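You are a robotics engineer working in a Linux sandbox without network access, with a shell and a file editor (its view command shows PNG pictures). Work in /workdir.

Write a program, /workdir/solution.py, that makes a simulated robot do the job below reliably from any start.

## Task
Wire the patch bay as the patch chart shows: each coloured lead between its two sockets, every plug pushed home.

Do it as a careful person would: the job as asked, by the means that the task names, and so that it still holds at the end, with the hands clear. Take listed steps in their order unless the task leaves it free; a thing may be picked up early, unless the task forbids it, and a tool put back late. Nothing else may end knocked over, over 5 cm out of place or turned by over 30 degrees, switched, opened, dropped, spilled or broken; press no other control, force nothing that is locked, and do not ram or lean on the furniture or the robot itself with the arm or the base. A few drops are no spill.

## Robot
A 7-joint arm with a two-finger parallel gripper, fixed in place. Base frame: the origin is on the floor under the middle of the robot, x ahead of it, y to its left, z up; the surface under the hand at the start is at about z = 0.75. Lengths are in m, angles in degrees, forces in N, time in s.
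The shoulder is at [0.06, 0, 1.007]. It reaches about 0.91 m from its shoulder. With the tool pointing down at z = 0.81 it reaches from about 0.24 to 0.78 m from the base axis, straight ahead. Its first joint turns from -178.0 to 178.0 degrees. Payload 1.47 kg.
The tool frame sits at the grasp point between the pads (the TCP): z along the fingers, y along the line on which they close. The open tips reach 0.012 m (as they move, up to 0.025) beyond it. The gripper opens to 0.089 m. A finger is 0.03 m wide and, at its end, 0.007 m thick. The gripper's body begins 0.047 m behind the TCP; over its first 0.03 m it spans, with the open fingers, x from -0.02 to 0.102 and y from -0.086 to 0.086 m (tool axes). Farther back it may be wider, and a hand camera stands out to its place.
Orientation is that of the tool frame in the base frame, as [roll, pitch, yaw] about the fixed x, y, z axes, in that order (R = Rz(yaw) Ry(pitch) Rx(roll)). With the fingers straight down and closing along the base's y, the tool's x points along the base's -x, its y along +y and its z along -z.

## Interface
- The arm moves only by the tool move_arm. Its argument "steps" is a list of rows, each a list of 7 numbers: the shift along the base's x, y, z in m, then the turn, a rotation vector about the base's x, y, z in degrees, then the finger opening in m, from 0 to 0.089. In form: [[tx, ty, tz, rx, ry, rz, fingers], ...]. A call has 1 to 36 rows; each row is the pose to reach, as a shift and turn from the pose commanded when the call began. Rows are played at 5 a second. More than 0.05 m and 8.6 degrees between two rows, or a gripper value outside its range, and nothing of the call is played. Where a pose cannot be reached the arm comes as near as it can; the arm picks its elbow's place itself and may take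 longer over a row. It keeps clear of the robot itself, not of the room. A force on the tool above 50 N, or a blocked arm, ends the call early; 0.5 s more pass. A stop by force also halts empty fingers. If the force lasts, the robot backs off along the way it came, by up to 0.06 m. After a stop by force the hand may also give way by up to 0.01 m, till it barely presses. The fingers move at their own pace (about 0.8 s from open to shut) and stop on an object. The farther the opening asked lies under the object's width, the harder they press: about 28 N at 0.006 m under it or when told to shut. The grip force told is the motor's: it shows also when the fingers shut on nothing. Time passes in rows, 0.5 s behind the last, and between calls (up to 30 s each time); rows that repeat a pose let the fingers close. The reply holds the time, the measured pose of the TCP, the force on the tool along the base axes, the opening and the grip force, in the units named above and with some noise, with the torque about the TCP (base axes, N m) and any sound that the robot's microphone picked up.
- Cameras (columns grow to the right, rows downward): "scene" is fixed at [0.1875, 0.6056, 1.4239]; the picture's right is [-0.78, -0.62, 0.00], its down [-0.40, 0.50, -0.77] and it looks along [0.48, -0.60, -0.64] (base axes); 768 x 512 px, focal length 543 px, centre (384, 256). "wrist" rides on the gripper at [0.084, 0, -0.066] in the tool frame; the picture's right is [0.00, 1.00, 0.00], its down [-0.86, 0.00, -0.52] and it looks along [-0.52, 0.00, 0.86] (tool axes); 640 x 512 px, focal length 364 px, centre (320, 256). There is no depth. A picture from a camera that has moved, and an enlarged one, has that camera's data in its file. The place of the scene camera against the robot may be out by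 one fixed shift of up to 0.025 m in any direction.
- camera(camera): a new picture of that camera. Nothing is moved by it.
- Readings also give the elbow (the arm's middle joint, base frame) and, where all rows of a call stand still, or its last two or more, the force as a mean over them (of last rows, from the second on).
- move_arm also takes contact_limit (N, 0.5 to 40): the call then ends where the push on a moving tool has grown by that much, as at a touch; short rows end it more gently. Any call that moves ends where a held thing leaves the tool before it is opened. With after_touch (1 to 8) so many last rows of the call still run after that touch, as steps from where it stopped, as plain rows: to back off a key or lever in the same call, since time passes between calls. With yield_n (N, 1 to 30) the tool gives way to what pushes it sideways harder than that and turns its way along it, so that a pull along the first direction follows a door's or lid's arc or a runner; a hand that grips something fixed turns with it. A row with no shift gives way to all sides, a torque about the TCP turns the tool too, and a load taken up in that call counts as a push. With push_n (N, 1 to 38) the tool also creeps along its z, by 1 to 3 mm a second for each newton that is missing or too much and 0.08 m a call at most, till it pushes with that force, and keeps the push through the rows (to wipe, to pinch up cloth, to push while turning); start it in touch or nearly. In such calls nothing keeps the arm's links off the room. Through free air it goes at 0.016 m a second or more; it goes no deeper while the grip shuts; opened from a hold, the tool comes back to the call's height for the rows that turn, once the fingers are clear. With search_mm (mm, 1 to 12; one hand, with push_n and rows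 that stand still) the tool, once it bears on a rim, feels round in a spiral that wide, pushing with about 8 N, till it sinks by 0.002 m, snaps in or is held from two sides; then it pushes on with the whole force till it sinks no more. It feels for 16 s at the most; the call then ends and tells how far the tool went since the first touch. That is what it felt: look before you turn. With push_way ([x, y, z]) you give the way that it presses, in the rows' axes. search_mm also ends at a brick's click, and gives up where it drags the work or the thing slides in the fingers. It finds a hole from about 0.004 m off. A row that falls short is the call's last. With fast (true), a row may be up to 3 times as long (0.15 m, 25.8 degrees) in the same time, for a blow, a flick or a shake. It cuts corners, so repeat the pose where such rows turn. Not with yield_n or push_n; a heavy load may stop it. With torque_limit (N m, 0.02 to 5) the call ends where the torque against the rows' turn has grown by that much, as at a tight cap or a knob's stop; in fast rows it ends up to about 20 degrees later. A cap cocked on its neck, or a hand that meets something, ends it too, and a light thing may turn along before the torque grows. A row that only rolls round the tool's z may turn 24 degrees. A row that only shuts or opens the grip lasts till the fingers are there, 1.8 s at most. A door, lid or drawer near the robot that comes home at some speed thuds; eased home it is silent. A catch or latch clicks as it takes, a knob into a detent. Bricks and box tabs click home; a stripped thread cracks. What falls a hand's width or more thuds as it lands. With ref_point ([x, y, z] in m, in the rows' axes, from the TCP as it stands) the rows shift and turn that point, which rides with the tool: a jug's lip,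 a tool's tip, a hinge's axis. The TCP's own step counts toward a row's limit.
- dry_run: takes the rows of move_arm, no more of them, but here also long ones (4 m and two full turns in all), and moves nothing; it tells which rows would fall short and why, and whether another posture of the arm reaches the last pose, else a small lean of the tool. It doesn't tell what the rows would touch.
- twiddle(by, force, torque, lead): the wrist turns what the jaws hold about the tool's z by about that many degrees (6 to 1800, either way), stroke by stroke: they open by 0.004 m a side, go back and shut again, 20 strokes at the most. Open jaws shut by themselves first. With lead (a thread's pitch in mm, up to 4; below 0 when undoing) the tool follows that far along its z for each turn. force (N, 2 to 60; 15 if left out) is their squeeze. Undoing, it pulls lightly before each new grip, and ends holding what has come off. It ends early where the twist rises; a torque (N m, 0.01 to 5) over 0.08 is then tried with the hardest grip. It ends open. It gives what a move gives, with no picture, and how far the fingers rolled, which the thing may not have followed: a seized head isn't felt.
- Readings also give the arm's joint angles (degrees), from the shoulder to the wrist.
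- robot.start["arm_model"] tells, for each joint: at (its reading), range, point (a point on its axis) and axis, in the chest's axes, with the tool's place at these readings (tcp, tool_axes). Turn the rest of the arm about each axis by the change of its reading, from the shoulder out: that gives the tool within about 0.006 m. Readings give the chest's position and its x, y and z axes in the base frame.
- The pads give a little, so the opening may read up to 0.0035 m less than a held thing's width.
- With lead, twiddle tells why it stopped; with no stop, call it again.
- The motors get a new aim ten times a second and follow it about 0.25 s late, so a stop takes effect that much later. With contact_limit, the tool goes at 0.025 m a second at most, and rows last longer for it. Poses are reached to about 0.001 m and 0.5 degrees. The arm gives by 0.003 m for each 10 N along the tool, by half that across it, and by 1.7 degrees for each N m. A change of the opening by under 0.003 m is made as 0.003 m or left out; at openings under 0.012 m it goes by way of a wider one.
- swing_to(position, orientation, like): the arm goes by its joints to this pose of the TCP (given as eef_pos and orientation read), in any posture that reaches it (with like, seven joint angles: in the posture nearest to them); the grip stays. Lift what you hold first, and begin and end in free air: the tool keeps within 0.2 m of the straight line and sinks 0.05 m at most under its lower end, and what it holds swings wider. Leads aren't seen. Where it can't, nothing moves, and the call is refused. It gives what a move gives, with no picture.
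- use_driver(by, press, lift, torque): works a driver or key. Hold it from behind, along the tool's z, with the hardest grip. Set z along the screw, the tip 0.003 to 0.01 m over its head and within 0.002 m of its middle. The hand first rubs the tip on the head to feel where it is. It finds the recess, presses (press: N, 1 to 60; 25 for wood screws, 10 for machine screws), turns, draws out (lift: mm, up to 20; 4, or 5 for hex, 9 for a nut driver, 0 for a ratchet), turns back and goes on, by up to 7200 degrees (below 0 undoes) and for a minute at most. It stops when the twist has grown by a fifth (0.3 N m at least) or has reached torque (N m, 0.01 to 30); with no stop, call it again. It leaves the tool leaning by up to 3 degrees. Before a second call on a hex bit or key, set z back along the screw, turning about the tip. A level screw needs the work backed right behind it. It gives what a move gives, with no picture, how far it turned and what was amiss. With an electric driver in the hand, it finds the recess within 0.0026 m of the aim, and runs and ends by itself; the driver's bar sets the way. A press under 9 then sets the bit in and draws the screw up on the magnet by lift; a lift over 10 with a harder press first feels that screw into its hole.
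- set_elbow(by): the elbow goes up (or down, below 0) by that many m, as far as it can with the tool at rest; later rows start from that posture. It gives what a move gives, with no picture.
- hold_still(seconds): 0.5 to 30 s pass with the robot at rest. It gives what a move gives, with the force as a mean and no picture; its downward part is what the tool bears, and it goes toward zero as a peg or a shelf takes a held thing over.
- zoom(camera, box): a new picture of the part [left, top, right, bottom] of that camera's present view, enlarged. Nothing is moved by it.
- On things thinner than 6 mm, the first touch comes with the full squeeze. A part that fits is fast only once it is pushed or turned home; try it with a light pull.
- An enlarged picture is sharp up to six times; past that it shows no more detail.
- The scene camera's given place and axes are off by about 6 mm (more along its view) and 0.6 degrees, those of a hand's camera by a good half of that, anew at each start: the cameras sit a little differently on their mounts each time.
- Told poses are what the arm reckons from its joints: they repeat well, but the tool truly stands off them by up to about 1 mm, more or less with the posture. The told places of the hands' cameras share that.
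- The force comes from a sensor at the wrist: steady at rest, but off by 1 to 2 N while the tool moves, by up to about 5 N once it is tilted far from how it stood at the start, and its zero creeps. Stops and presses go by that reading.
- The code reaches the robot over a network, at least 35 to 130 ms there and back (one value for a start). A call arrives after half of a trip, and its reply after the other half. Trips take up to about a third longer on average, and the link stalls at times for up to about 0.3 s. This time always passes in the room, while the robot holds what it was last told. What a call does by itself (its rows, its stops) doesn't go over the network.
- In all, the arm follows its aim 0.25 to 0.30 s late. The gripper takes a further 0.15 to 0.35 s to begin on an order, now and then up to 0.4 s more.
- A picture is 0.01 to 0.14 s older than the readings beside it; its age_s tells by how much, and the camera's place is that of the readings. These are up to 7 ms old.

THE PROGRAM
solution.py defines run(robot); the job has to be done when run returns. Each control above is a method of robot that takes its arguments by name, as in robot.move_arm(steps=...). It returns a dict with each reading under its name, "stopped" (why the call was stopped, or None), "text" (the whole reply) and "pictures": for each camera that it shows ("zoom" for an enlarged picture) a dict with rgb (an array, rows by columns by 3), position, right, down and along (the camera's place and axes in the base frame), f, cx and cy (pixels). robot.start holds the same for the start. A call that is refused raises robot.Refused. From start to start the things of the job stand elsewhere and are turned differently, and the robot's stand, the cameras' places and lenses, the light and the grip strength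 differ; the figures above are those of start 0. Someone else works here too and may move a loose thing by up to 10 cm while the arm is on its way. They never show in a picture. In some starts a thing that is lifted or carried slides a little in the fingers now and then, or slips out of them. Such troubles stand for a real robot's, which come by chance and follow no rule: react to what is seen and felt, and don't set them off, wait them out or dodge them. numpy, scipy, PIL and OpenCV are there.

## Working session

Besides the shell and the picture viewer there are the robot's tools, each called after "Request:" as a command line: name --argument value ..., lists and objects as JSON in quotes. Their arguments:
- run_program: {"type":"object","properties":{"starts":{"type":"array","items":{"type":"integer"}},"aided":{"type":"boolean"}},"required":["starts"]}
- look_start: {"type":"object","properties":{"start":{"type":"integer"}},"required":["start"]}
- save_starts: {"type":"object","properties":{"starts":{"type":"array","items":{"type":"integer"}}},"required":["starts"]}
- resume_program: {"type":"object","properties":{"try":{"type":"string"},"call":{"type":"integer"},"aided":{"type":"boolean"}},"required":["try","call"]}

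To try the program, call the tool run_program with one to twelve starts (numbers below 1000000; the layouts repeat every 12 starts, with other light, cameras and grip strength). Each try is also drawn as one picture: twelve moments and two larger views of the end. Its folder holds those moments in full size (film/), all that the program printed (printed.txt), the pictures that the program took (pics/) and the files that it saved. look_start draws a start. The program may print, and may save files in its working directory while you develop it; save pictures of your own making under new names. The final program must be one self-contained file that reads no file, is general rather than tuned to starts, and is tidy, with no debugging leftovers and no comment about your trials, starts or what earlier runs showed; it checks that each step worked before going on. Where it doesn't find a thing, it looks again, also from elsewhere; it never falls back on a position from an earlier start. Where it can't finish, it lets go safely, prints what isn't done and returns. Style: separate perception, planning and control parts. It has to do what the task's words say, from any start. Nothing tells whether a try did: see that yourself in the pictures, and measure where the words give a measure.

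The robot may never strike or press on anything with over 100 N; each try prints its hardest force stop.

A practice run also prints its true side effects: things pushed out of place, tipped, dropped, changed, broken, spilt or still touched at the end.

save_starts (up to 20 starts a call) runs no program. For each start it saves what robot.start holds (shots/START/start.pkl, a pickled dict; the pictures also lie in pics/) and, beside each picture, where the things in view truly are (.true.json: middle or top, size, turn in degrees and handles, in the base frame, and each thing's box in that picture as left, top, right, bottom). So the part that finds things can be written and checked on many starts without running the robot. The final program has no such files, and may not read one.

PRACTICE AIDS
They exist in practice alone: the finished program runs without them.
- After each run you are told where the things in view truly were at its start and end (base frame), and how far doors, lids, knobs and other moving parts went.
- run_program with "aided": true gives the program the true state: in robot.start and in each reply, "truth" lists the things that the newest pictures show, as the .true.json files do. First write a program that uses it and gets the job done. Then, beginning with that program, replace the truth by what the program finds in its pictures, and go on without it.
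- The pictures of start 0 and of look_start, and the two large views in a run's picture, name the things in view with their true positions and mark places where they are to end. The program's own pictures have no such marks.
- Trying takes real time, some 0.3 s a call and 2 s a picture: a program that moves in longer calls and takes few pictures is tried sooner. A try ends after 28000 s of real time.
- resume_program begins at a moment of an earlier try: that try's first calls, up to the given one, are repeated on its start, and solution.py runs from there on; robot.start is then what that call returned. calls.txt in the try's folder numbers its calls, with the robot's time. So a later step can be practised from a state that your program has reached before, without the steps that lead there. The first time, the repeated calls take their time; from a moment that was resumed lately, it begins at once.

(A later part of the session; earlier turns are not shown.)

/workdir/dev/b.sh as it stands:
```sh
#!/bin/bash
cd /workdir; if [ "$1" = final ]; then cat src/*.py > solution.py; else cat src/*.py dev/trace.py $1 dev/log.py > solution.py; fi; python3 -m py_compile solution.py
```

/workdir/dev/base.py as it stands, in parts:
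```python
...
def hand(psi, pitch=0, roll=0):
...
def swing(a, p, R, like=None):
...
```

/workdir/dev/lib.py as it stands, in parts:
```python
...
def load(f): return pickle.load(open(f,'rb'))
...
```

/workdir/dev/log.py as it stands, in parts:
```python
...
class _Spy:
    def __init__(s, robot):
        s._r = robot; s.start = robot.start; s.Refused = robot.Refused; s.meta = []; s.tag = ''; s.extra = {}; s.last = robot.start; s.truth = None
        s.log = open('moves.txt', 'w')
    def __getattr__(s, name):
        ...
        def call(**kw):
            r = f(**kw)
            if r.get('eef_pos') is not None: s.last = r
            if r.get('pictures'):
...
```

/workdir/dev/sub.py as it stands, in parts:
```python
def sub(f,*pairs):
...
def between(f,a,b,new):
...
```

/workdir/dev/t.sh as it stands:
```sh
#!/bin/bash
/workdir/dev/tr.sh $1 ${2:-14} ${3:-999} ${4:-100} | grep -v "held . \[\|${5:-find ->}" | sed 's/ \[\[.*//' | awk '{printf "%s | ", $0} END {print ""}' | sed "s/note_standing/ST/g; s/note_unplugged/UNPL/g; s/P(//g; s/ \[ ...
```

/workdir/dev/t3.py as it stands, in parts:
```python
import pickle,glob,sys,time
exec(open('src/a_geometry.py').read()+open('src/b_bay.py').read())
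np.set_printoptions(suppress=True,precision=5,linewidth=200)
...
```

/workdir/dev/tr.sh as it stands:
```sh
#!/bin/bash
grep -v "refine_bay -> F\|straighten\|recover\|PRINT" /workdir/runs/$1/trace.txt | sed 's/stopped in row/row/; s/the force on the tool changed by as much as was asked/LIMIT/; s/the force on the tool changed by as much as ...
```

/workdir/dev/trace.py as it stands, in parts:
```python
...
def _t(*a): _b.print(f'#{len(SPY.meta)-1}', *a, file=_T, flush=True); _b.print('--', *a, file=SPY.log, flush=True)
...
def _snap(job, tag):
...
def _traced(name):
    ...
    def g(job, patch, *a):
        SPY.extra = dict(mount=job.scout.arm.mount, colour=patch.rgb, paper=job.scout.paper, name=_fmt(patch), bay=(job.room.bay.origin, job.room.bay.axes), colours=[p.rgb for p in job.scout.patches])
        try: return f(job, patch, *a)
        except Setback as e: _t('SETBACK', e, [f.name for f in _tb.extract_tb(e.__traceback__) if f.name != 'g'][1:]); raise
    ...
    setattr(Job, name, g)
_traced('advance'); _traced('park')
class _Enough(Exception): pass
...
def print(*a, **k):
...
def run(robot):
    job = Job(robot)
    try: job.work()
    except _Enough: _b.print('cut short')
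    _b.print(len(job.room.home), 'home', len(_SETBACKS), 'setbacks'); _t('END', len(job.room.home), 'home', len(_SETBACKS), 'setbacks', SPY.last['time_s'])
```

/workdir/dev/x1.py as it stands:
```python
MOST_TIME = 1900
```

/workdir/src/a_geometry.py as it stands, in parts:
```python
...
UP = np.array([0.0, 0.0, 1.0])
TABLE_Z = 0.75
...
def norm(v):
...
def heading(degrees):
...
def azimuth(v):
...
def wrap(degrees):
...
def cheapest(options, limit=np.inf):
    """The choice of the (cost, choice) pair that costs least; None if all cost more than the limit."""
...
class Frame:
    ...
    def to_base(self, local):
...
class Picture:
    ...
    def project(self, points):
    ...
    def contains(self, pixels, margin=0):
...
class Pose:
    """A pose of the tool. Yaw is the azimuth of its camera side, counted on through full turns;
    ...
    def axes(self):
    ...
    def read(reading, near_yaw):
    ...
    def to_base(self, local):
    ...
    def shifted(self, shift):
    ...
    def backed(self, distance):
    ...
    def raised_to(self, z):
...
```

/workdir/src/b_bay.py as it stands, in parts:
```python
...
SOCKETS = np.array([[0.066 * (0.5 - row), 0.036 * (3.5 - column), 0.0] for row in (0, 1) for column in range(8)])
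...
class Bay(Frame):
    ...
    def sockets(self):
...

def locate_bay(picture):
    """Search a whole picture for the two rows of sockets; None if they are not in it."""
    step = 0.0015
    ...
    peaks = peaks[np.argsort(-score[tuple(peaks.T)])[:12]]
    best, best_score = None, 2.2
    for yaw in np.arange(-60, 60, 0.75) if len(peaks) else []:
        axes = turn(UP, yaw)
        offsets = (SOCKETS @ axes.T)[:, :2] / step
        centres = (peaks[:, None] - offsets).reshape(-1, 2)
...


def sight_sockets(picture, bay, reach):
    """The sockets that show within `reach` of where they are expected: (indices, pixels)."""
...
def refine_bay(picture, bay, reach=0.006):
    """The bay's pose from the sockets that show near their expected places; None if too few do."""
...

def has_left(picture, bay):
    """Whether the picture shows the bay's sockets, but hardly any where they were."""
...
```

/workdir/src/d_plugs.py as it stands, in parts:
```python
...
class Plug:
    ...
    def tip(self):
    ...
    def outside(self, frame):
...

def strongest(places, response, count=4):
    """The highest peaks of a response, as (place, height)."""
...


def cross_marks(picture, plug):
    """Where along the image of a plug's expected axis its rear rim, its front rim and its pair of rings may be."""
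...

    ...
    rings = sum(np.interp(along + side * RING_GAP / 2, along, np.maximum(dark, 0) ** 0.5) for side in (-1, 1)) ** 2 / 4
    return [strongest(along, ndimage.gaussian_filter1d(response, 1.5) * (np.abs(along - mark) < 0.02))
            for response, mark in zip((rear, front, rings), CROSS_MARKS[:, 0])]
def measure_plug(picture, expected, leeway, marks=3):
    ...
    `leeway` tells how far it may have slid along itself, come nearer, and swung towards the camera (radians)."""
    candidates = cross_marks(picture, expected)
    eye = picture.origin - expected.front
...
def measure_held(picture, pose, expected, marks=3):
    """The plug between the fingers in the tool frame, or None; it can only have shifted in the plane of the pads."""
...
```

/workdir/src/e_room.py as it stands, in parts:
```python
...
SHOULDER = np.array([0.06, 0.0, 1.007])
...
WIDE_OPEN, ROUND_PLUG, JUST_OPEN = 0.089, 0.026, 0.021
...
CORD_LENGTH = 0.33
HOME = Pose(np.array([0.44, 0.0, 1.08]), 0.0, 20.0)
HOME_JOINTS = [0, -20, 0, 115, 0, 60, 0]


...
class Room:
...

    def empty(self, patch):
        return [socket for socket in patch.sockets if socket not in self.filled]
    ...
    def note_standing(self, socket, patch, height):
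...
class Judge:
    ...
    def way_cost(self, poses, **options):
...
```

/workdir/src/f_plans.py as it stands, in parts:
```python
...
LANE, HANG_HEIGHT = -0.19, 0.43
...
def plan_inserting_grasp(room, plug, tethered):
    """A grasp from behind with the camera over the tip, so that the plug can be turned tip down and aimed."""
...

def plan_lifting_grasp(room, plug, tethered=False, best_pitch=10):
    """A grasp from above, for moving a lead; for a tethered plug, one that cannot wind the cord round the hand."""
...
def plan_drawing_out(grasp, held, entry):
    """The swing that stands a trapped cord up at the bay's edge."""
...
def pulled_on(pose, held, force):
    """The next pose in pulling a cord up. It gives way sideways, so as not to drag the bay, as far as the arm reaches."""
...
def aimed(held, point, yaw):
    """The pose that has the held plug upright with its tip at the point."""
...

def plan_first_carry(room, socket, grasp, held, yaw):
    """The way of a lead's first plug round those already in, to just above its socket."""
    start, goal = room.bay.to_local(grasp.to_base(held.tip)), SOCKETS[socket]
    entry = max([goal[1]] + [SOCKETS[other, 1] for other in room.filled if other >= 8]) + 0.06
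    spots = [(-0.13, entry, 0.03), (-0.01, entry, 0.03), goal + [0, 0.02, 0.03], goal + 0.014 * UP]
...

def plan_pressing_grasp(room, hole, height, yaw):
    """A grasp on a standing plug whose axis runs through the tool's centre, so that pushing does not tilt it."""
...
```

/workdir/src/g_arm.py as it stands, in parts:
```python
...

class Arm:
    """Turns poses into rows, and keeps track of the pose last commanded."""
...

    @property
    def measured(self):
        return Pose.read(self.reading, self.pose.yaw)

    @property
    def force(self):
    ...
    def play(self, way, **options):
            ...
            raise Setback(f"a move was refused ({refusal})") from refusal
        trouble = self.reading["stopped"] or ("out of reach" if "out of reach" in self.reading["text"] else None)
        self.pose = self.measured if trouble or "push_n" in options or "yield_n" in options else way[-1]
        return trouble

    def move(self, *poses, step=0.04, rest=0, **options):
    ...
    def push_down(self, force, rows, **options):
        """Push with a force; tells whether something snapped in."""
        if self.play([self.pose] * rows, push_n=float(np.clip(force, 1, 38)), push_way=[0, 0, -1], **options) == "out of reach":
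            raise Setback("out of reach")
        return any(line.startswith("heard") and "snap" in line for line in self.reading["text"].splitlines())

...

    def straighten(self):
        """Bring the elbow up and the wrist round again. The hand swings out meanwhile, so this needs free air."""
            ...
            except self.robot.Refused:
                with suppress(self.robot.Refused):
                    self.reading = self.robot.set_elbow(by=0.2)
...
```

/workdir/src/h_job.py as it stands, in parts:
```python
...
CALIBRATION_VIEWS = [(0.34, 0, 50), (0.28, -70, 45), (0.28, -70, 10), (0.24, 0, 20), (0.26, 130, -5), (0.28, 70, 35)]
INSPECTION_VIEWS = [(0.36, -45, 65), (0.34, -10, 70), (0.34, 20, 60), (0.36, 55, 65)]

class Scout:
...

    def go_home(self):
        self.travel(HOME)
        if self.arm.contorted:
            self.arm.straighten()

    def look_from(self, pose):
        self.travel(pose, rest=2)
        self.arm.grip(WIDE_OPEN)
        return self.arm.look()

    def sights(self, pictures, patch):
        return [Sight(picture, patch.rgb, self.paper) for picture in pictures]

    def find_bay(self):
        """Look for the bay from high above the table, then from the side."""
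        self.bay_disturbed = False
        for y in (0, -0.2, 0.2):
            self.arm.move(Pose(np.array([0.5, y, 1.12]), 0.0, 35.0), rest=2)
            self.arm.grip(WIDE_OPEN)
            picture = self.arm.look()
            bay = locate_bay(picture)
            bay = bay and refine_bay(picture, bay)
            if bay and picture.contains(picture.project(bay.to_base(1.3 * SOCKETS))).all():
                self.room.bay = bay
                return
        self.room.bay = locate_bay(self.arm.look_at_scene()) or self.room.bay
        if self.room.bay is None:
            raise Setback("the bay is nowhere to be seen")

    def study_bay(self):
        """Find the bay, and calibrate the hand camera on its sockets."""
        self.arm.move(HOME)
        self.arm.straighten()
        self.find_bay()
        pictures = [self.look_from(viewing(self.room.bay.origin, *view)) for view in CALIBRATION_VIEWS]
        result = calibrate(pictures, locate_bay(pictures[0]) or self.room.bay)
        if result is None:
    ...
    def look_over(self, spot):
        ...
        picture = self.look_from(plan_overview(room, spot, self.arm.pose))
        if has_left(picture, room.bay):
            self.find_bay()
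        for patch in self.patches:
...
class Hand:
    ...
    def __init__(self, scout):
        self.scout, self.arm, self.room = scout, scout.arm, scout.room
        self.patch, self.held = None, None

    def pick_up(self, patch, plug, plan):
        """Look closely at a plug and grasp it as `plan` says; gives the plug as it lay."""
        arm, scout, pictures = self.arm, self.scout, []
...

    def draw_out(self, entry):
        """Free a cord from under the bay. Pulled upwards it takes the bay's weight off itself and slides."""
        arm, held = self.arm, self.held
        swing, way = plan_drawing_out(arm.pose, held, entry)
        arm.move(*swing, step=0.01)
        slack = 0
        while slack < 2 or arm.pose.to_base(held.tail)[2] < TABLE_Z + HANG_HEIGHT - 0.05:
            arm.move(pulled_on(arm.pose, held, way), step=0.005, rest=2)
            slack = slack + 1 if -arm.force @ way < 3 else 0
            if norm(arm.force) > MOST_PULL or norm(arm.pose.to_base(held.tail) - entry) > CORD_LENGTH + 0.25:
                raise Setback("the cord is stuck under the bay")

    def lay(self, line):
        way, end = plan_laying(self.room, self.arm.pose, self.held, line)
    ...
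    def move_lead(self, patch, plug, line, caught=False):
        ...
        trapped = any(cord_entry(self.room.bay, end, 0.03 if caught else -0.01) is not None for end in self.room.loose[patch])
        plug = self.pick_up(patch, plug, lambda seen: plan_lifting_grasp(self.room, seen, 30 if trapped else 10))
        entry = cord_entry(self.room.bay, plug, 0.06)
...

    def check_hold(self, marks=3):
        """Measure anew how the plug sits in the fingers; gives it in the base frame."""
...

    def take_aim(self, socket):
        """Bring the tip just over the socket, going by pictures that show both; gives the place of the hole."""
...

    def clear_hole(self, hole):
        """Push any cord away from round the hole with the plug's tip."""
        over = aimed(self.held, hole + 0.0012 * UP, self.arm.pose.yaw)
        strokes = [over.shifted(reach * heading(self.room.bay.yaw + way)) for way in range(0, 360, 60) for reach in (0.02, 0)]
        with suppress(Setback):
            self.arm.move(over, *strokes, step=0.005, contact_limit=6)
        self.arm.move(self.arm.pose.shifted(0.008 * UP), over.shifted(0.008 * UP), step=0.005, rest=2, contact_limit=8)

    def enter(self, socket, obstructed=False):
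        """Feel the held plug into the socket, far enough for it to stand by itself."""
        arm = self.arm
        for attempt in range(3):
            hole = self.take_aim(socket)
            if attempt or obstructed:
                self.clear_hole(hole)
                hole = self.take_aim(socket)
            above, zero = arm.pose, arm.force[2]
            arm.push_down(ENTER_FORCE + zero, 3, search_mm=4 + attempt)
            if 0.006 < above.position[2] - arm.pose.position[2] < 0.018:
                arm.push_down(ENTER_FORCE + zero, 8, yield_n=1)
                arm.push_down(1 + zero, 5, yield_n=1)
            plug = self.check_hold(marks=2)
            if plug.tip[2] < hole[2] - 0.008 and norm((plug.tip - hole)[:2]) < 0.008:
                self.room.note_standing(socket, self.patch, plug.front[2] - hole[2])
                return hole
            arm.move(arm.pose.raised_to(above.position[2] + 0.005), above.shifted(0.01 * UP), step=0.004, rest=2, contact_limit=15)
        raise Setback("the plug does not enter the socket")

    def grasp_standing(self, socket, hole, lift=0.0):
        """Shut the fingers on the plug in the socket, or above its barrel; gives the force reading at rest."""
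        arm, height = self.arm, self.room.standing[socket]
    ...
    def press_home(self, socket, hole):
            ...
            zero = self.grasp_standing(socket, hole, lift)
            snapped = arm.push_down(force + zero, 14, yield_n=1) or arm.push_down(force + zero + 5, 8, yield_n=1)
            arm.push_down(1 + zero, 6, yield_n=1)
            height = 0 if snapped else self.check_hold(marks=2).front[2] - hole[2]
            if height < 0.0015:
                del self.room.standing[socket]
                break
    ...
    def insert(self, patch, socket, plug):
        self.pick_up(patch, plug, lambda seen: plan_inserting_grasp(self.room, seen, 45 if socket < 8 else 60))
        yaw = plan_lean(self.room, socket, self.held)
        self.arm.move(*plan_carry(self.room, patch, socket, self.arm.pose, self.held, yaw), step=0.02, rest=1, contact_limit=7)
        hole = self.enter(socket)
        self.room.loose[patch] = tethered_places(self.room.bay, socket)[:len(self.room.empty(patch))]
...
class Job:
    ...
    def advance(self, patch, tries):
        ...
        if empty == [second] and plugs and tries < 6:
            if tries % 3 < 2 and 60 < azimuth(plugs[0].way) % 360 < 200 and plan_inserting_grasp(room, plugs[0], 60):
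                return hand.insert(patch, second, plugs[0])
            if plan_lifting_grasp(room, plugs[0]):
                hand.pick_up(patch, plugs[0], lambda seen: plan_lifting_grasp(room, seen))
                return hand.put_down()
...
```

```bash
cd /workdir && cat > tmp/p.py <<'EOF'
exec(open('/workdir/dev/sub.py').read())
sub('src/d_plugs.py',('def cross_marks(picture, plug):','def cross_marks(picture, plug, reach):'),('(np.abs(along - mark) < 0.02)','(np.abs(along - mark) < reach)'),
('cross_marks(picture, expected)','cross_marks(picture, expected, 0.02 if marks == 3 else 0.013)'),('def strongest(places, response, count=4)','def strongest(places, response, count=6)'))
sub('src/e_room.py',('HOME_JOINTS = [0, -20, 0, 115, 0, 60, 0]\n',''))
between('src/g_arm.py','    def straighten',None,'''    def swing(self, goal):
        """Go by the joints into the upright posture; tells whether that was possible."""
        bearing = azimuth(goal.position - SHOULDER)
        like = [bearing, -10, 0, 115, 0, 80, float(np.clip(bearing - goal.yaw, -170, 170))]
        try:
            self.reading = self.robot.swing_to(position=goal.position.tolist(), like=like,
                                               orientation=wrap(np.array([goal.roll + 180, -goal.pitch, goal.yaw])).tolist())
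        except self.robot.Refused:
            return False
        self.pose = Pose.read(self.reading, goal.yaw)
        return True

    def straighten(self, goal):
        """Go to a pose with the elbow up and the wrist the right way round. The hand swings out, so this needs free air."""
        for way in ([goal], [HOME], [HOME.shifted(0.1 * UP), goal]):
            if self.swing(goal):
                return
            with suppress(self.robot.Refused, OutOfReach):
                self.reading = self.robot.set_elbow(by=0.2)
            with suppress(OutOfReach):
                self.move(*way)


''')
sub('src/g_arm.py',('''class Arm:''','''class OutOfReach(Setback):
    """The arm fell short of a pose."""


class Arm:'''),
('''        trouble = self.reading["stopped"] or ("out of reach" if "out of reach" in self.reading["text"] else None)
        self.pose = self.measured if trouble or "push_n" in options or "yield_n" in options else way[-1]
        return trouble
''','''        trouble, fell_short = self.reading["stopped"], "out of reach" in self.reading["text"]
        self.pose = self.measured if trouble or fell_short or "push_n" in options or "yield_n" in options else way[-1]
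        if fell_short:
            raise OutOfReach("a pose is out of reach")
        return trouble
'''),
('''        if self.play([self.pose] * rows, push_n=float(np.clip(force, 1, 38)), push_way=[0, 0, -1], **options) == "out of reach":
            raise Setback("out of reach")
''','''        self.play([self.pose] * rows, push_n=float(np.clip(force, 1, 38)), push_way=[0, 0, -1], **options)
'''),('with suppress(self.robot.Refused, OutOfReach):','with suppress(self.robot.Refused):'))
between('src/h_job.py','    def go_home','    def look_from','''    def go_home(self):
        try:
            self.travel(HOME)
        except OutOfReach:
            with suppress(OutOfReach):
                self.travel(Pose(HOME.position, *self.arm.pose.angles))
            self.arm.straighten(HOME)
        if self.arm.contorted:
            self.arm.straighten(HOME)

''')
between('src/h_job.py','    def find_bay','    def study_bay','''    def find_bay(self):
        """Look for the bay from high above the table, then from the side."""
        room, self.bay_disturbed = self.room, False
        for y in (0, -0.2, 0.2):
            self.arm.move(Pose(np.array([0.5, y, 1.12]), 0.0, 35.0), rest=2)
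            self.arm.grip(WIDE_OPEN)
            picture = self.arm.look()
            bay = follow_bay(picture, room.bay, room.free)
            if bay and picture.contains(picture.project(bay.to_base(1.3 * SOCKETS))).all():
                room.bay = bay
                return
        room.bay = room.bay or locate_bay(self.arm.look_at_scene(), room.free)
        if room.bay is None:
            raise Setback("the bay is nowhere to be seen")

''')
between('src/b_bay.py','def has_left',None,'''def follow_bay(picture, bay, free):
    """The bay's pose: as it was, unless the picture shows its free sockets better elsewhere. None if they don't show."""
    options = [(-len(sight_sockets(picture, pose, 0.006)[0]) - credit, pose)
               for pose, credit in [(bay, 0.5), (locate_bay(picture, free), 0)] if pose]
    best = cheapest(options, -2.5)
    return best and refine_bay(picture, best)


''')
sub('src/b_bay.py',('def locate_bay(picture):\n    """Search a whole picture for the two rows of sockets;','def locate_bay(picture, free):\n    """Search a whole picture for the pattern of the free sockets;'),
('best, best_score = None, 2.2','best, best_score = None, 0.6 + 0.1 * len(free)'),('(SOCKETS @ axes.T)[:, :2] / step','(SOCKETS[free] @ axes.T)[:, :2] / step'))
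sub('src/e_room.py',('''    def empty(self, patch):''','''    @property
    def free(self):
        return [socket for socket in range(len(SOCKETS)) if socket not in self.filled]

    def empty(self, patch):'''))
between('src/h_job.py','    def draw_out','    def lay(','''    def draw_out(self, entry):
        """Free a cord from under the bay by pulling it upwards."""
        arm, held = self.arm, self.held
        arm.move(*plan_drawing_out(arm.pose, held, entry), step=0.01, rest=2)
        slack = 0
        while slack < 2 or arm.pose.to_base(held.tail)[2] < TABLE_Z + HANG_HEIGHT:
            arm.move(pulled_on(arm.pose, held, arm.force), step=0.005, rest=2)
            slack = slack + 1 if arm.force[2] > -3.5 else 0
            if norm(arm.force) > MOST_PULL or norm(arm.pose.to_base(held.tail) - entry) > CORD_LENGTH + 0.25:
                raise Setback("the cord is stuck under the bay")

''')
between('src/h_job.py','    def check_hold','    def take_aim','''    def check_hold(self, in_socket=False):
        """Measure anew how the plug sits in the fingers; gives it in the base frame. In a socket it may be partly hidden."""
        held = measure_held(self.arm.look(HELD_PLUG_BOX), self.arm.measured, self.held, marks=2 if in_socket else 3)
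        if held is None and not in_socket:
            raise Setback("the plug does not show between the fingers")
        self.held = held or self.held
        return self.held.outside(self.arm.measured)

''')
between('src/h_job.py','    def clear_hole','    def grasp_standing','''    def clear_hole(self, hole):
        """Drag any cord away from the hole with the plug's tip, each time in another direction."""
        arm, way = self.arm, heading(self.room.bay.yaw + next(self.sweeps))
        over = aimed(self.held, hole + 0.0012 * UP, arm.pose.yaw)
        start, end = over.shifted(-0.014 * way), plan_sweep(self.room, over, self.held, way)
        with suppress(Setback):
            arm.move(start.shifted(0.01 * UP), start, end, step=0.005, contact_limit=5)
        arm.move(arm.pose.shifted(0.03 * UP), over.shifted(0.03 * UP), over.shifted(0.01 * UP), step=0.005, rest=2, contact_limit=8)

    def enter(self, socket, obstructed=False):
        """Feel the held plug into the socket, far enough for it to stand by itself."""
        arm = self.arm
        for attempt in range(3):
            hole = self.take_aim(socket)
            if attempt or obstructed:
                self.clear_hole(hole)
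                hole = self.take_aim(socket)
            above, zero = arm.pose, arm.force[2]
            arm.push_down(ENTER_FORCE + zero, 3, search_mm=4 + attempt)
            if 0.006 < above.position[2] - arm.pose.position[2] < 0.018:
                arm.push_down(ENTER_FORCE + zero, 8, yield_n=1)
                arm.push_down(1 + zero, 5, yield_n=1)
            plug = self.check_hold(in_socket=True)
            if plug.tip[2] < hole[2] - 0.008 and norm((plug.tip - hole)[:2]) < 0.008:
                self.room.note_standing(socket, self.patch, plug.front[2] - hole[2])
                return hole
            arm.move(arm.pose.raised_to(above.position[2] + 0.005), above.shifted(0.01 * UP), step=0.004, rest=2, contact_limit=15)
        raise Setback("the plug does not enter the socket")

''')
sub('src/f_plans.py',('def plan_pressing_grasp','''def plan_sweep(room, over, held, way):
    """How far the held plug can be drawn over the bay's face from this pose."""
    judge = room.judge()
    ends = [(reach, over.shifted(reach * way)) for reach in (0.07, 0.05, 0.035, 0.02)]
    return cheapest([(judge.way_cost([over, end], margin=0.005, held=held) - 10 * reach, end) for reach, end in ends])


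def plan_pressing_grasp'''))
sub('src/h_job.py',
('''        self.arm.move(HOME)
        self.arm.straighten()
''','''        self.arm.move(HOME)
        self.arm.straighten(HOME)
'''),('locate_bay(pictures[0])','locate_bay(pictures[0], self.room.free)'),
('''        if has_left(picture, room.bay):
''','''        bay = follow_bay(picture, room.bay, room.free)
        if bay and norm(bay.sockets - room.bay.sockets).max() > 0.01:
'''),
('''        self.patch, self.held = None, None

''','''        self.patch, self.held = None, None
        self.sweeps = itertools.cycle((20, 90, 160, 55, -20, 125))

'''),
('''            snapped = arm.push_down(force + zero, 14, yield_n=1) or arm.push_down(force + zero + 5, 8, yield_n=1)
            arm.push_down(1 + zero, 6, yield_n=1)
            height = 0 if snapped else self.check_hold(marks=2).front[2] - hole[2]
            if height < 0.0015:
''','''            snapped = arm.push_down(force + zero, 14, yield_n=1) or arm.push_down(force + zero + 5, 8, yield_n=1)
            arm.push_down(1 + zero, 8, yield_n=1)
            height = self.check_hold(in_socket=True).front[2] - hole[2]
            if height < (0.002 if snapped else 0.001):
'''),
('''        self.pick_up(patch, plug, lambda seen: plan_inserting_grasp(self.room, seen, 45 if socket < 8 else 60))
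        yaw = plan_lean(self.room, socket, self.held)
        self.arm.move(*plan_carry(self.room, patch, socket, self.arm.pose, self.held, yaw), step=0.02, rest=1, contact_limit=7)
''','''        arm, room, tethered = self.arm, self.room, socket == patch.sockets[1]
        arm.straighten(plan_poising(plan_inserting_grasp(room, plug, tethered)))
        self.pick_up(patch, plug, lambda seen: plan_inserting_grasp(room, seen, tethered))
        plan_carry = plan_second_carry if tethered else plan_first_carry
        arm.move(*plan_carry(room, patch, arm.pose, self.held, plan_lean(room, socket, self.held)), step=0.02, rest=1, contact_limit=7)
'''),
('plan_lifting_grasp(self.room, seen, 30 if trapped else 10)','plan_lifting_grasp(self.room, seen, best_pitch=30 if trapped else 10)'),
('''            if tries % 3 < 2 and 60 < azimuth(plugs[0].way) % 360 < 200 and plan_inserting_grasp(room, plugs[0], 60):''','''            if tries % 3 < 2 and plan_inserting_grasp(room, plugs[0], tethered=True):'''),
('''            if plan_lifting_grasp(room, plugs[0]):
                hand.pick_up(patch, plugs[0], lambda seen: plan_lifting_grasp(room, seen))''','''            if plan_lifting_grasp(room, plugs[0], tethered=True):
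                hand.pick_up(patch, plugs[0], lambda seen: plan_lifting_grasp(room, seen, tethered=True))'''),
('''        with suppress(Setback):
            self.scout.go_home()
''','''        with suppress(Setback):
            arm.move(arm.pose.raised_to(0.98), contact_limit=8)
        with suppress(Setback):
            self.scout.go_home()
'''),
('INSPECTION_VIEWS = [(0.36, -45, 65), (0.34, -10, 70), (0.34, 20, 60), (0.36, 55, 65)]','INSPECTION_VIEWS = [(0.3, -55, 60), (0.28, -20, 58), (0.28, 20, 58), (0.3, 55, 60)]'))
sub('src/f_plans.py',('def plan_first_carry(room, socket,','def plan_first_carry(room, patch,'),
('grasp.to_base(held.tip)), SOCKETS[socket]\n    entry','grasp.to_base(held.tip)), SOCKETS[patch.sockets[0]]\n    entry'),
('def plan_lifting_grasp','''def plan_poising(grasp):
    """A pose high over a grasp in front of the bay, in which the arm can take up a good posture."""
    x, y, _ = grasp.backed(0.09).position
    bearing = azimuth(grasp.position)
    return Pose(np.array([np.clip(x, 0.38, 0.5), y, 1.02]), np.clip(grasp.yaw, bearing - 140, bearing + 140), min(grasp.pitch, 40))


def plan_lifting_grasp'''))
sub('dev/trace.py',("_traced('advance');","""_ph = Hand.press_home
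def _press(hand, socket, hole):
    ch = hand.check_hold
    def c(**k):
        r = ch(**k); tr = [t['centre'][2] for t in SPY.truth or [] if t['name'].endswith('plug') and norm((np.array(t['centre']) - hole)[:2]) < 0.012]
        _t('HEIGHT', socket, f'{(r.front[2] - hole[2]) * 1000:.1f}', *tr); return r
    hand.check_hold = c
    try: return _ph(hand, socket, hole)
    finally: del hand.check_hold
Hand.press_home = _press
import pickle as _pk, io as _io, base64 as _b64
class _P(_pk.Pickler):
    def persistent_id(s, o): return o.__name__ if isinstance(o, type) and o.__name__ in ('Room', 'Bay', 'Frame', 'Patch', 'Plug', 'Pose') else None
class _U(_pk.Unpickler):
    def persistent_load(s, n): return globals()[n]
STATES = []
def _keep(job):
    a = job.scout.arm; _t('STATE', SPY.n)
    _P(open(f'state{SPY.n}.pkl', 'wb')).dump((job.room, job.scout.patches, job.scout.paper, a.mount, a.pose, a.opening, {k: v for k, v in a.reading.items() if k != 'pictures'}))
_traced('advance');"""),
("        try: return f(job, patch, *a)","        job.scout.arm.play([job.scout.arm.pose]); _keep(job)\n        try: return f(job, patch, *a)"),
("    job = Job(robot)\n","""    job = Job(robot)
    if STATES:
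        a = job.scout.arm; st = min((_U(_io.BytesIO(_b64.b64decode(s))).load() for s in STATES), key=lambda s: norm(s[4].position - a.pose.position))
        job.room, job.scout.patches, job.scout.paper, a.mount, a.pose, a.opening, _ = st; job.scout.room = job.hand.room = job.room
        job.scout.study_bay = job.scout.study_chart = job.survey = lambda: None
"""))
sub('dev/log.py',("            r = f(**kw)\n","""            try: r = f(**kw)
            except s.Refused as e: _t('REFUSED', name, str(e)[:90]); raise
            finally: s.n += 1
"""),("s.meta = [];","s.meta = []; s.n = 0;"))
sub('dev/tr.sh',('straighten\\|','straighten\\|STATE\\|'))
EOF
python3 tmp/p.py; cat > dev/st.py <<'EOF'
import sys,base64
# usage: st.py 020_48:123 ... > extra.py
print('STATES =',[base64.b64encode(open('/workdir/runs/%s/state%s.pkl'%tuple(a.replace('_','_start').split(':')),'rb').read()).decode() for a in sys.argv[1:]])
EOF
grep -n "class Patch" -A8 src/c_chart.py; head -3 runs/019_start47/calls.txt; wc -l runs/019_start47/calls.txt; grep -vc "^--" runs/019_start47/moves.txt; grep -c set_elbow runs/019_start{47,37}/moves.txt;  wc -l runs/019_start37/calls.txt; grep -vc "^--" runs/019_start37/moves.txt; python3 -m pyflakes --version; printf "MOST_TIME = 700\nMOST_SETBACKS = 4\n" > dev/x1.py && dev/b.sh dev/x1.py
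```

```text
11:class Patch:
12-    """One line of the chart: a lead's colour as the hand camera sees it, and its two sockets."""
13-    rgb: np.ndarray
14-    sockets: tuple
15-
16-    @property
17-    def name(self):
18-        return " to ".join(SOCKET_NAMES[socket] for socket in self.sockets)
19-
1 5.3 s move_arm
2 6.5 s swing_to
3 7.9 s move_arm
717 runs/019_start47/calls.txt
717
runs/019_start47/moves.txt:0
runs/019_start37/moves.txt:0
775 runs/019_start37/calls.txt
775
python3.13: No module named pyflakes
```

Request:
run_program --starts '[48,50,51,57,59]' --aided true

```text
start 48: the program ran to its end; ended at 723 s after 267 calls; force stops 0; side effects: none; picture: runs/020_start48/film.png
truly, at the start (base frame, m): green patch lead middle [0.607, 0.322, 0.753]; green plug middle [0.488, 0.347, 0.757], turned -91.0 degrees; green plug middle [0.487, 0.301, 0.757], turned -91.0 degrees; white patch lead middle [0.589, 0.223, 0.753]; white plug middle [0.468, 0.245, 0.757], turned -89.0 degrees; white plug middle [0.469, 0.199, 0.757], turned -89.0 degrees; red patch lead middle [0.81, 0.153, 0.753]; red plug middle [0.695, 0.193, 0.757], turned -98.0 degrees; red plug middle [0.688, 0.148, 0.757], turned -98.0 degrees; blue patch lead middle [0.669, -0.28, 0.753]; blue plug middle [0.549, -0.256, 0.757], turned -90.0 degrees; blue plug middle [0.549, -0.302, 0.757], turned -90.0 degrees; yellow patch lead middle [0.711, -0.361, 0.754]; yellow plug middle [0.592, -0.334, 0.757], turned -92.0 degrees; yellow plug middle [0.591, -0.38, 0.757], turned -92.0 degrees; purple patch lead middle [0.589, -0.38, 0.753]
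truly, at the end (base frame, m): green patch lead middle [0.607, 0.322, 0.753]; white patch lead middle [0.555, -0.121, 0.817]; white plug middle [0.65, -0.112, 0.813], turned -174.0 degrees; white plug middle [0.49, 0.009, 0.757], turned -15.0 degrees; red patch lead middle [0.81, 0.153, 0.753]; red plug middle [0.695, 0.193, 0.757], turned -98.0 degrees; red plug middle [0.688, 0.148, 0.757], turned -98.0 degrees; blue patch lead middle [0.595, -0.113, 0.841]; blue plug middle [0.585, -0.104, 0.813], turned -151.0 degrees; blue plug middle [0.646, -0.147, 0.813], turned 156.0 degrees; yellow patch lead middle [0.711, -0.361, 0.754]; yellow plug middle [0.592, -0.334, 0.757], turned -92.0 degrees; yellow plug middle [0.591, -0.38, 0.757], turned -92.0 degrees; purple patch lead middle [0.589, -0.38, 0.753]; purple plug middle [0.467, -0.376, 0.757], turned -81.0 degrees; purple plug middle [0.474, -0.421, 0.757], turned -81.0 degrees
cut short
3 home 2 setbacks

start 50: the program ran to its end; ended at 763 s after 281 calls; force stops 0; side effects: none; picture: runs/020_start50/film.png
truly, at the start (base frame, m): green patch lead middle [0.526, 0.388, 0.753]; green plug middle [0.427, 0.419, 0.757], turned -119.0 degrees; green plug middle [0.405, 0.379, 0.757], turned -119.0 degrees; white patch lead middle [0.782, 0.339, 0.753]; white plug middle [0.67, 0.387, 0.757], turned -104.0 degrees; white plug middle [0.659, 0.343, 0.757], turned -104.0 degrees; red patch lead middle [0.592, 0.354, 0.753]; red plug middle [0.478, 0.308, 0.757], turned -57.0 degrees; red plug middle [0.503, 0.27, 0.757], turned -57.0 degrees; blue patch lead middle [0.691, -0.164, 0.753]; blue plug middle [0.571, -0.142, 0.757], turned -90.0 degrees; blue plug middle [0.572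, -0.188, 0.757], turned -90.0 degrees; yellow patch lead middle [0.654, -0.278, 0.753]; yellow plug middle [0.535, -0.252, 0.757], turned -91.0 degrees; yellow plug middle [0.534, -0.298, 0.757], turned -91.0 degrees; purple patch lead middle [0.754, -0.283, 0.756]
truly, at the end (base frame, m): green patch lead middle [0.526, 0.388, 0.753]; green plug middle [0.427, 0.419, 0.757], turned -119.0 degrees; green plug middle [0.405, 0.379, 0.757], turned -119.0 degrees; white patch lead middle [0.542, 0.013, 0.839]; white plug middle [0.532, 0.028, 0.813], turned -120.0 degrees; white plug middle [0.604, 0.007, 0.813], turned -172.0 degrees; red patch lead middle [0.592, 0.353, 0.753]; red plug middle [0.478, 0.308, 0.757], turned -57.0 degrees; red plug middle [0.503, 0.269, 0.757], turned -57.0 degrees; blue patch lead middle [0.551, -0.014, 0.84]; blue plug middle [0.539, -0.007, 0.814], turned -127.0 degrees; blue plug middle [0.611, -0.028, 0.813], turned 178.0 degrees; yellow patch lead middle [0.655, -0.278, 0.753]; yellow plug middle [0.535, -0.252, 0.757], turned -90.0 degrees; yellow plug middle [0.536, -0.299, 0.757], turned -93.0 degrees; purple patch lead middle [0.555, -0.041, 0.844]
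cut short
5 home 1 setbacks

start 51: the program ran to its end; ended at 755 s after 317 calls; force stops 0; side effects: none; picture: runs/020_start51/film.png
truly, at the start (base frame, m): green patch lead middle [0.539, 0.253, 0.756]; green plug middle [0.452, 0.337, 0.757], turned -123.0 degrees; green plug middle [0.424, 0.297, 0.757], turned -122.0 degrees; white patch lead middle [0.514, 0.224, 0.755]; white plug middle [0.398, 0.183, 0.757], turned -58.0 degrees; white plug middle [0.422, 0.144, 0.757], turned -61.0 degrees; red patch lead middle [0.707, 0.158, 0.753]; red plug middle [0.589, 0.189, 0.757], turned -94.0 degrees; red plug middle [0.586, 0.144, 0.757], turned -94.0 degrees; blue patch lead middle [0.535, -0.198, 0.753]; blue plug middle [0.426, -0.143, 0.757], turned -106.0 degrees; blue plug middle [0.414, -0.188, 0.757], turned -106.0 degrees; yellow patch lead middle [0.743, -0.328, 0.753]; yellow plug middle [0.622, -0.337, 0.757], turned -75.0 degrees; yellow plug middle [0.634, -0.382, 0.757], turned -75.0 degrees; purple patch lead middle [0.633, -0.527, 0.753]
truly, at the end (base frame, m): green patch lead middle [0.539, 0.253, 0.756]; green plug middle [0.452, 0.337, 0.757], turned -123.0 degrees; green plug middle [0.424, 0.297, 0.757], turned -122.0 degrees; white patch lead middle [0.514, 0.224, 0.755]; white plug middle [0.398, 0.183, 0.757], turned -58.0 degrees; white plug middle [0.422, 0.144, 0.757], turned -61.0 degrees; red patch lead middle [0.707, 0.158, 0.753]; red plug middle [0.589, 0.189, 0.757], turned -94.0 degrees; red plug middle [0.586, 0.144, 0.757], turned -94.0 degrees; blue patch lead middle [0.553, -0.118, 0.839]; blue plug middle [0.545, -0.101, 0.813], turned 120.0 degrees; blue plug middle [0.603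, -0.149, 0.813], turned 175.0 degrees; yellow patch lead middle [0.743, -0.328, 0.753]; yellow plug middle [0.622, -0.337, 0.757], turned -75.0 degrees; yellow plug middle [0.634, -0.382, 0.757], turned -75.0 degrees; purple patch lead middle [0.633, -0.527, 0.753]
cut short
2 home 2 setbacks

start 57: the program ran to its end; ended at 788 s after 303 calls; force stops 0; side effects: none; picture: runs/020_start57/film.png
truly, at the start (base frame, m): green patch lead middle [0.7, 0.326, 0.753]; green plug middle [0.58, 0.303, 0.757], turned -68.0 degrees; green plug middle [0.598, 0.26, 0.757], turned -68.0 degrees; white patch lead middle [0.648, 0.157, 0.753]; white plug middle [0.536, 0.207, 0.757], turned -103.0 degrees; white plug middle [0.526, 0.162, 0.757], turned -103.0 degrees; red patch lead middle [0.541, -0.031, 0.753]; red plug middle [0.452, 0.052, 0.757], turned -122.0 degrees; red plug middle [0.427, 0.014, 0.757], turned -122.0 degrees; blue patch lead middle [0.523, -0.304, 0.754]; blue plug middle [0.452, -0.245, 0.757], turned -67.0 degrees; blue plug middle [0.47, -0.287, 0.757], turned -67.0 degrees; yellow patch lead middle [0.553, -0.436, 0.753]; yellow plug middle [0.441, -0.387, 0.757], turned -103.0 degrees; yellow plug middle [0.431, -0.432, 0.757], turned -103.0 degrees; purple patch lead middle [0.604, -0.516, 0.753]
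truly, at the end (base frame, m): green patch lead middle [0.7, 0.326, 0.753]; green plug middle [0.58, 0.303, 0.757], turned -68.0 degrees; green plug middle [0.598, 0.26, 0.757], turned -68.0 degrees; white patch lead middle [0.611, -0.255, 0.86]; white plug middle [0.649, -0.217, 0.813], turned -167.0 degrees; white plug middle [0.584, -0.18, 0.825], turned -113.0 degrees; red patch lead middle [0.313, 0.356, 0.763]; red plug middle [0.332, 0.357, 0.757], turned -168.0 degrees; blue patch lead middle [0.639, -0.228, 0.843]; blue plug middle [0.583, -0.215, 0.813], turned 161.0 degrees; blue plug middle [0.648, -0.253, 0.813], turned 163.0 degrees; yellow patch lead middle [0.553, -0.436, 0.753]; yellow plug middle [0.441, -0.387, 0.757], turned -103.0 degrees; yellow plug middle [0.431, -0.432, 0.757], turned -103.0 degrees; purple patch lead middle [0.604, -0.516, 0.753]; purple plug middle [0.483, -0.507, 0.757], turned -83.0 degrees
cut short
3 home 1 setbacks

start 59: the program ran to its end; ended at 701 s after 248 calls; force stops 0; side effects: none; picture: runs/020_start59/film.png
truly, at the start (base frame, m): green patch lead middle [0.571, 0.238, 0.753]; green plug middle [0.475, 0.314, 0.757], turned -117.0 degrees; green plug middle [0.454, 0.273, 0.757], turned -117.0 degrees; white patch lead middle [0.734, 0.271, 0.753]; white plug middle [0.629, 0.333, 0.757], turned -110.0 degrees; white plug middle [0.614, 0.29, 0.757], turned -110.0 degrees; red patch lead middle [0.599, 0.084, 0.753]; red plug middle [0.488, 0.136, 0.757], turned -104.0 degrees; red plug middle [0.477, 0.091, 0.757], turned -104.0 degrees; blue patch lead middle [0.822, -0.175, 0.753]; blue plug middle [0.708, -0.217, 0.757], turned -59.0 degrees; blue plug middle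 [0.732, -0.257, 0.757], turned -59.0 degrees; yellow patch lead middle [0.671, -0.219, 0.753]; yellow plug middle [0.549, -0.224, 0.757], turned -77.0 degrees; yellow plug middle [0.559, -0.269, 0.757], turned -77.0 degrees; purple patch lead middle [0.604, -0.346, 0.753]
truly, at the end (base frame, m): green patch lead middle [0.571, 0.238, 0.753]; green plug middle [0.475, 0.314, 0.757], turned -117.0 degrees; green plug middle [0.454, 0.273, 0.757], turned -117.0 degrees; white patch lead middle [0.398, -0.014, 0.754]; white plug middle [0.46, -0.173, 0.757], turned 17.0 degrees; white plug middle [0.459, 0.147, 0.757], turned 160.0 degrees; red patch lead middle [0.419, -0.387, 0.768]; red plug middle [0.322, -0.309, 0.757], turned 72.0 degrees; blue patch lead middle [0.632, -0.049, 0.841]; blue plug middle [0.618, -0.042, 0.814], turned -133.0 degrees; blue plug middle [0.682, -0.081, 0.813], turned 167.0 degrees; yellow patch lead middle [0.671, -0.219, 0.753]; yellow plug middle [0.549, -0.224, 0.757], turned -77.0 degrees; yellow plug middle [0.559, -0.269, 0.757], turned -77.0 degrees; purple patch lead middle [0.604, -0.346, 0.753]; purple plug middle [0.482, -0.343, 0.757], turned -80.0 degrees
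cut short
2 home 1 setbacks
```

```bash
cd /workdir; for s in 48 50 51 57 59; do echo == $s; dev/t.sh 020_start$s | cut -c1-1500; done;  python3 dev/snaps.py 6 320 020_48:snap:20-999 020_50:snap:20-999 020_57:snap:35-999
```

```text
== 48
#14 move_lead blue [0.541 -0.302 0.756] az-180 dr-0 [[0.406 -0.266 0.757] az-100 dr0 )  | #19 insert blue 6 [0.402 -0.264 0.756] az-116 dr1 | #25 ST 6 blue 0.011 | #26 HEIGHT 6 0.6 0.813 | #28 insert blue 13 [0.383 -0.023 0.756] az151 dr-0 | #34 ST 13 blue 0.011 | #35 HEIGHT 13 5.6 0.818 | #36 reseat 13 | #36 unplug 13 | #36 UNPL 13 | #38 clear_hole [0.584 -0.103 0.804] | #41 ST 13 blue 0.013 | #42 HEIGHT 13 0.9 0.813 | #44 move_lead white [0.460 0.245 0.764] az-178 dr-12 [[0.415 -0.190 0.757] az-100 dr0 ) | #49 insert white 5 [0.419 -0.190 0.756] az-79 dr-0 | #55 ST 5 white 0.011 | #56 HEIGHT 5 0.2 0.813 | #58 insert white 12 [0.495 -0.066 0.762] az106 dr23 | #60 SETBACK no room to grasp the plug [insert, pick_up] | #61 find_bay | #63 insert white 12 [0.496 -0.066 0.760] az106 dr17 | #71 SETBACK the plug has turned in the fingers [insert, enter, take_aim] | #72 put_down | #72 find_bay | #77 put_down | #78 END 3 home 2 setbacks 722.5 | 
== 50
#14 move_lead blue [0.564 -0.186 0.756] az-180 dr0 [[0.409 -0.178 0.757] az-100 dr0 ) P | #19 insert blue 6 [0.404 -0.184 0.756] az-95 dr0 | #25 ST 6 blue 0.011 | #26 HEIGHT 6 0.3 0.813 | #28 find_bay | #29 insert blue 13 [0.328 0.053 0.756] az149 dr-0 | #35 ST 13 blue 0.010 | #36 HEIGHT 13 1.0 0.814 | #38 move_lead white [0.651 0.347 0.798] az165 dr-26 [[0.401 -0.143 0.757] az-100 dr0 )  | #43 insert white 5 [0.399 -0.142 0.758] az-99 dr1 | #49 ST 5 white 0.011 | #50 HEIGHT 5 0.0 0.813 | #52 insert white 12 [0.326 0.056 0.760] az160 dr14 | #58 ST 12 white 0.011 | #58 SETBACK row 5: LIMIT [insert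, _press, press_home, grasp_standing, move_until_touch, m | #59 reseat 12 | #59 unplug 12 | #59 UNPL 12 | #61 clear_hole [0.531 0.030 0.805] | #64 ST 12 white 0.011 | #65 HEIGHT 12 0.1 0.813 | #66 find_bay | #68 move_lead purple [0.633 -0.326 0.756] az-150 dr0 [[0.394 -0.107 0.757] az-100 dr0 ) P | #73 insert purple 4 [0.393 -0.107 0.756] az-99 dr6 | #79 ST 4 purple 0.011 | #80 HEIGHT 4 0.2 | #81 END 5 home 1 setbacks 762.8 | 
== 51
#14 move_lead blue [0.407 -0.186 0.756] az165 dr0 [[0.394 -0.278 0.757] az-100 dr0 )  | #17 draw_out [0.516 -0.216 0.756] | #18 find_bay | #20 insert blue 6 [0.397 -0.282 0.756] az-93 dr1 | #26 ST 6 blue 0.012 | #27 HEIGHT 6 0.6 0.813 | #32 put_down | #34 insert blue 13 [0.437 -0.046 0.756] az66 dr-0 | #37 SETBACK the plug has been moved [insert, pick_up] | #38 find_bay | #43 put_down | #45 insert blue 13 [0.446 -0.051 0.756] az71 dr0 | #48 SETBACK the plug has been moved [insert, pick_up] | #49 find_bay | #54 put_down | #59 put_down | #61 unplug 6 | #61 UNPL 6 | #63 insert blue 6 [0.331 -0.131 0.756] az-93 dr0 | #69 ST 6 blue 0.011 | #70 HEIGHT 6 0.2 0.813 | #75 put_down | #77 insert blue 13 [0.377 0.028 0.756] az169 dr0 | #83 ST 13 blue 0.011 | #84 HEIGHT 13 -0.1 0.813 | #85 END 2 home 2 setbacks 755.3 | 
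== 57
#14 move_lead red [0.420 0.018 0.76] az146 dr-4 [[0.408 0.514 0.757] az60 dr0 ) [0.3 | #17 draw_out [0.536 -0.054 0.758] | #18 find_bay | #20 move_lead blue [0.461 -0.288 0.757] az-156 dr0 [[0.420 -0.286 0.757] az-100 dr0 ) P | #23 draw_out [0.538 -0.255 0.754] | #24 find_bay | #26 insert blue 6 [0.420 -0.284 0.756] az-81 dr-1 | #32 ST 6 blue 0.011 | #33 HEIGHT 6 0.2 0.813 | #38 put_down | #40 insert blue 13 [0.394 -0.107 0.757] az-171 dr0 | #46 ST 13 blue 0.011 | #47 HEIGHT 13 -0.0 0.813 | #49 move_lead white [0.526 0.209 0.759] az166 dr13 [[0.420 -0.286 0.757] az-100 dr0 ) P | #54 move_lead white [0.416 -0.249 0.758] az98 dr5 [[0.420 -0.286 0.757] az-100 dr0 )  | #59 insert white 5 [0.417 -0.287 0.758] az-99 dr0 | #65 ST 5 white 0.011 | #66 HEIGHT 5 0.0 0.813 | #68 insert white 12 [0.500 -0.169 0.764] az110 dr25 | #74 held 2 None | #74 ST 12 white 0.011 | #74 SETBACK row 4: LIMIT [insert, _press, press_home, grasp_standing, move_until_touch, m | #75 END 3 home 1 setbacks 787.8 | 
== 59
#14 move_lead red [0.482 0.136 0.757] az165 dr-0 [[0.408 -0.514 0.757] az-60 dr0 ) [0 | #17 draw_out [0.584 0.109 0.766] | #17 SETBACK a pose is out of reach [move_lead, move_lead, lay, set_down, let_go, move,  | #18 find_bay | #20 move_lead blue [0.726 -0.262 0.756] az-149 dr0 [[0.452 -0.218 0.757] az-100 dr0 )  | #25 insert blue 6 [0.452 -0.218 0.756] az-113 dr3 | #31 ST 6 blue 0.011 | #32 HEIGHT 6 0.8 0.813 | #34 insert blue 13 [0.417 0.031 0.756] az152 dr-0 | #40 ST 13 blue 0.011 | #41 HEIGHT 13 1.1 0.814 | #43 move_lead white [0.623 0.335 0.760] az161 dr-4 [[0.454 -0.182 0.757] az-100 dr0 ) P | #48 move_lead white [0.454 -0.151 0.758] az99 dr1 [[0.454 -0.182 0.757] az-100 dr0 ) P | #53 move_lead white [0.458 -0.150 0.757] az87 dr-0 [[0.454 -0.182 0.757] az-100 dr0 )  | #58 move_lead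 white [0.455 -0.152 0.758] az106 dr0 [[0.454 -0.182 0.757] az-100 dr0 )  | #62 END 2 home 1 setbacks 700.6 | 
```

View /workdir/tmp/v.png

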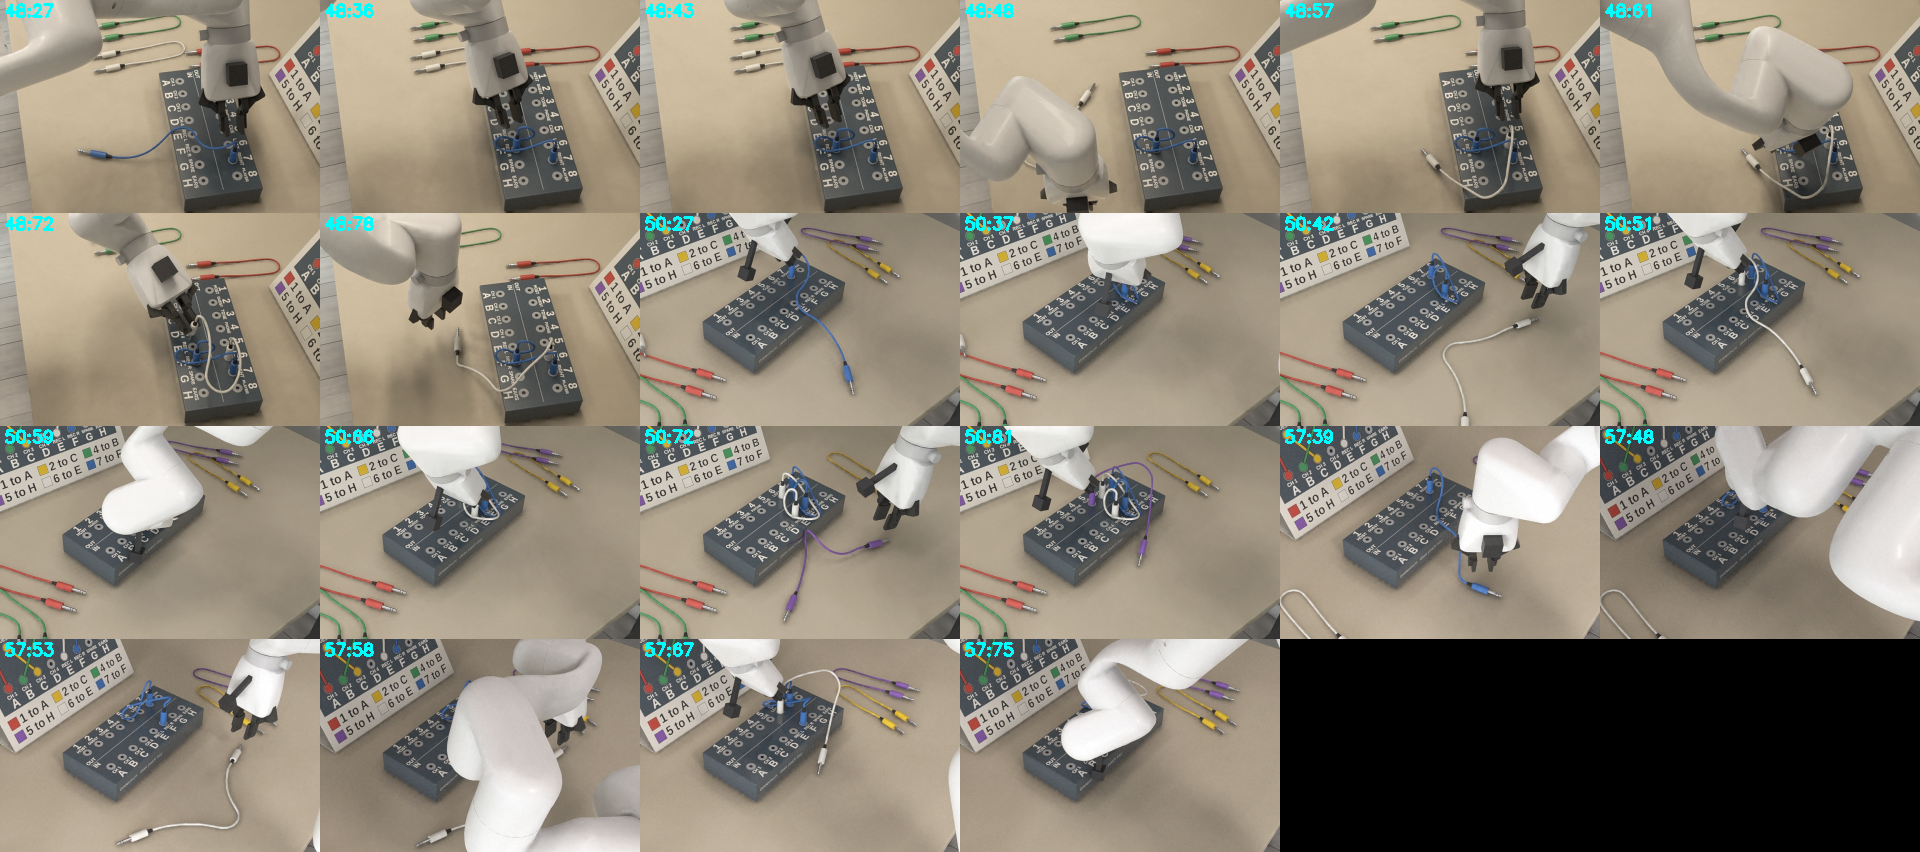

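```bash
cd /workdir && grep STATE runs/020_start48/trace.txt | head -7 | tr '\n' ' '; grep STATE runs/020_start50/trace.txt | head -10| tr '\n' ' '; grep -c REFUSED runs/020*/trace.txt; cat > dev/film.py <<'EOF'
def _film_insert(self, patch, socket, plug):
    arm, room, tethered = self.arm, self.room, socket == patch.sockets[1]
    arm.straighten(plan_poising(plan_inserting_grasp(room, plug, tethered)))
    self.pick_up(patch, plug, lambda seen: plan_inserting_grasp(room, seen, tethered))
    plan_carry = plan_second_carry if tethered else plan_first_carry
    for w in plan_carry(room, patch, arm.pose, self.held, plan_lean(room, socket, self.held)):
        arm.move(w, step=0.02, rest=1); _snap(self, 'w'); _t('F', arm.force)
    raise _Enough
Hand.insert = _film_insert
EOF
n=$(grep STATE runs/020_start48/trace.txt | sed -n 3p | cut -d' ' -f3); echo $n; (python3 dev/st.py 020_48:$n; cat dev/film.py) > dev/x2.py; dev/b.sh dev/x2.py
```

```text
#13 STATE 34 #18 STATE 54 #27 STATE 86 #36 STATE 119 #43 STATE 144 #48 STATE 165 #57 STATE 196 #13 STATE 32 #18 STATE 52 #27 STATE 84 #37 STATE 118 #42 STATE 140 #51 STATE 171 #59 STATE 198 #66 STATE 226 #72 STATE 251 runs/020_start48/trace.txt:0
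runs/020_start50/trace.txt:0
runs/020_start51/trace.txt:0
runs/020_start57/trace.txt:0
runs/020_start59/trace.txt:0
86
```

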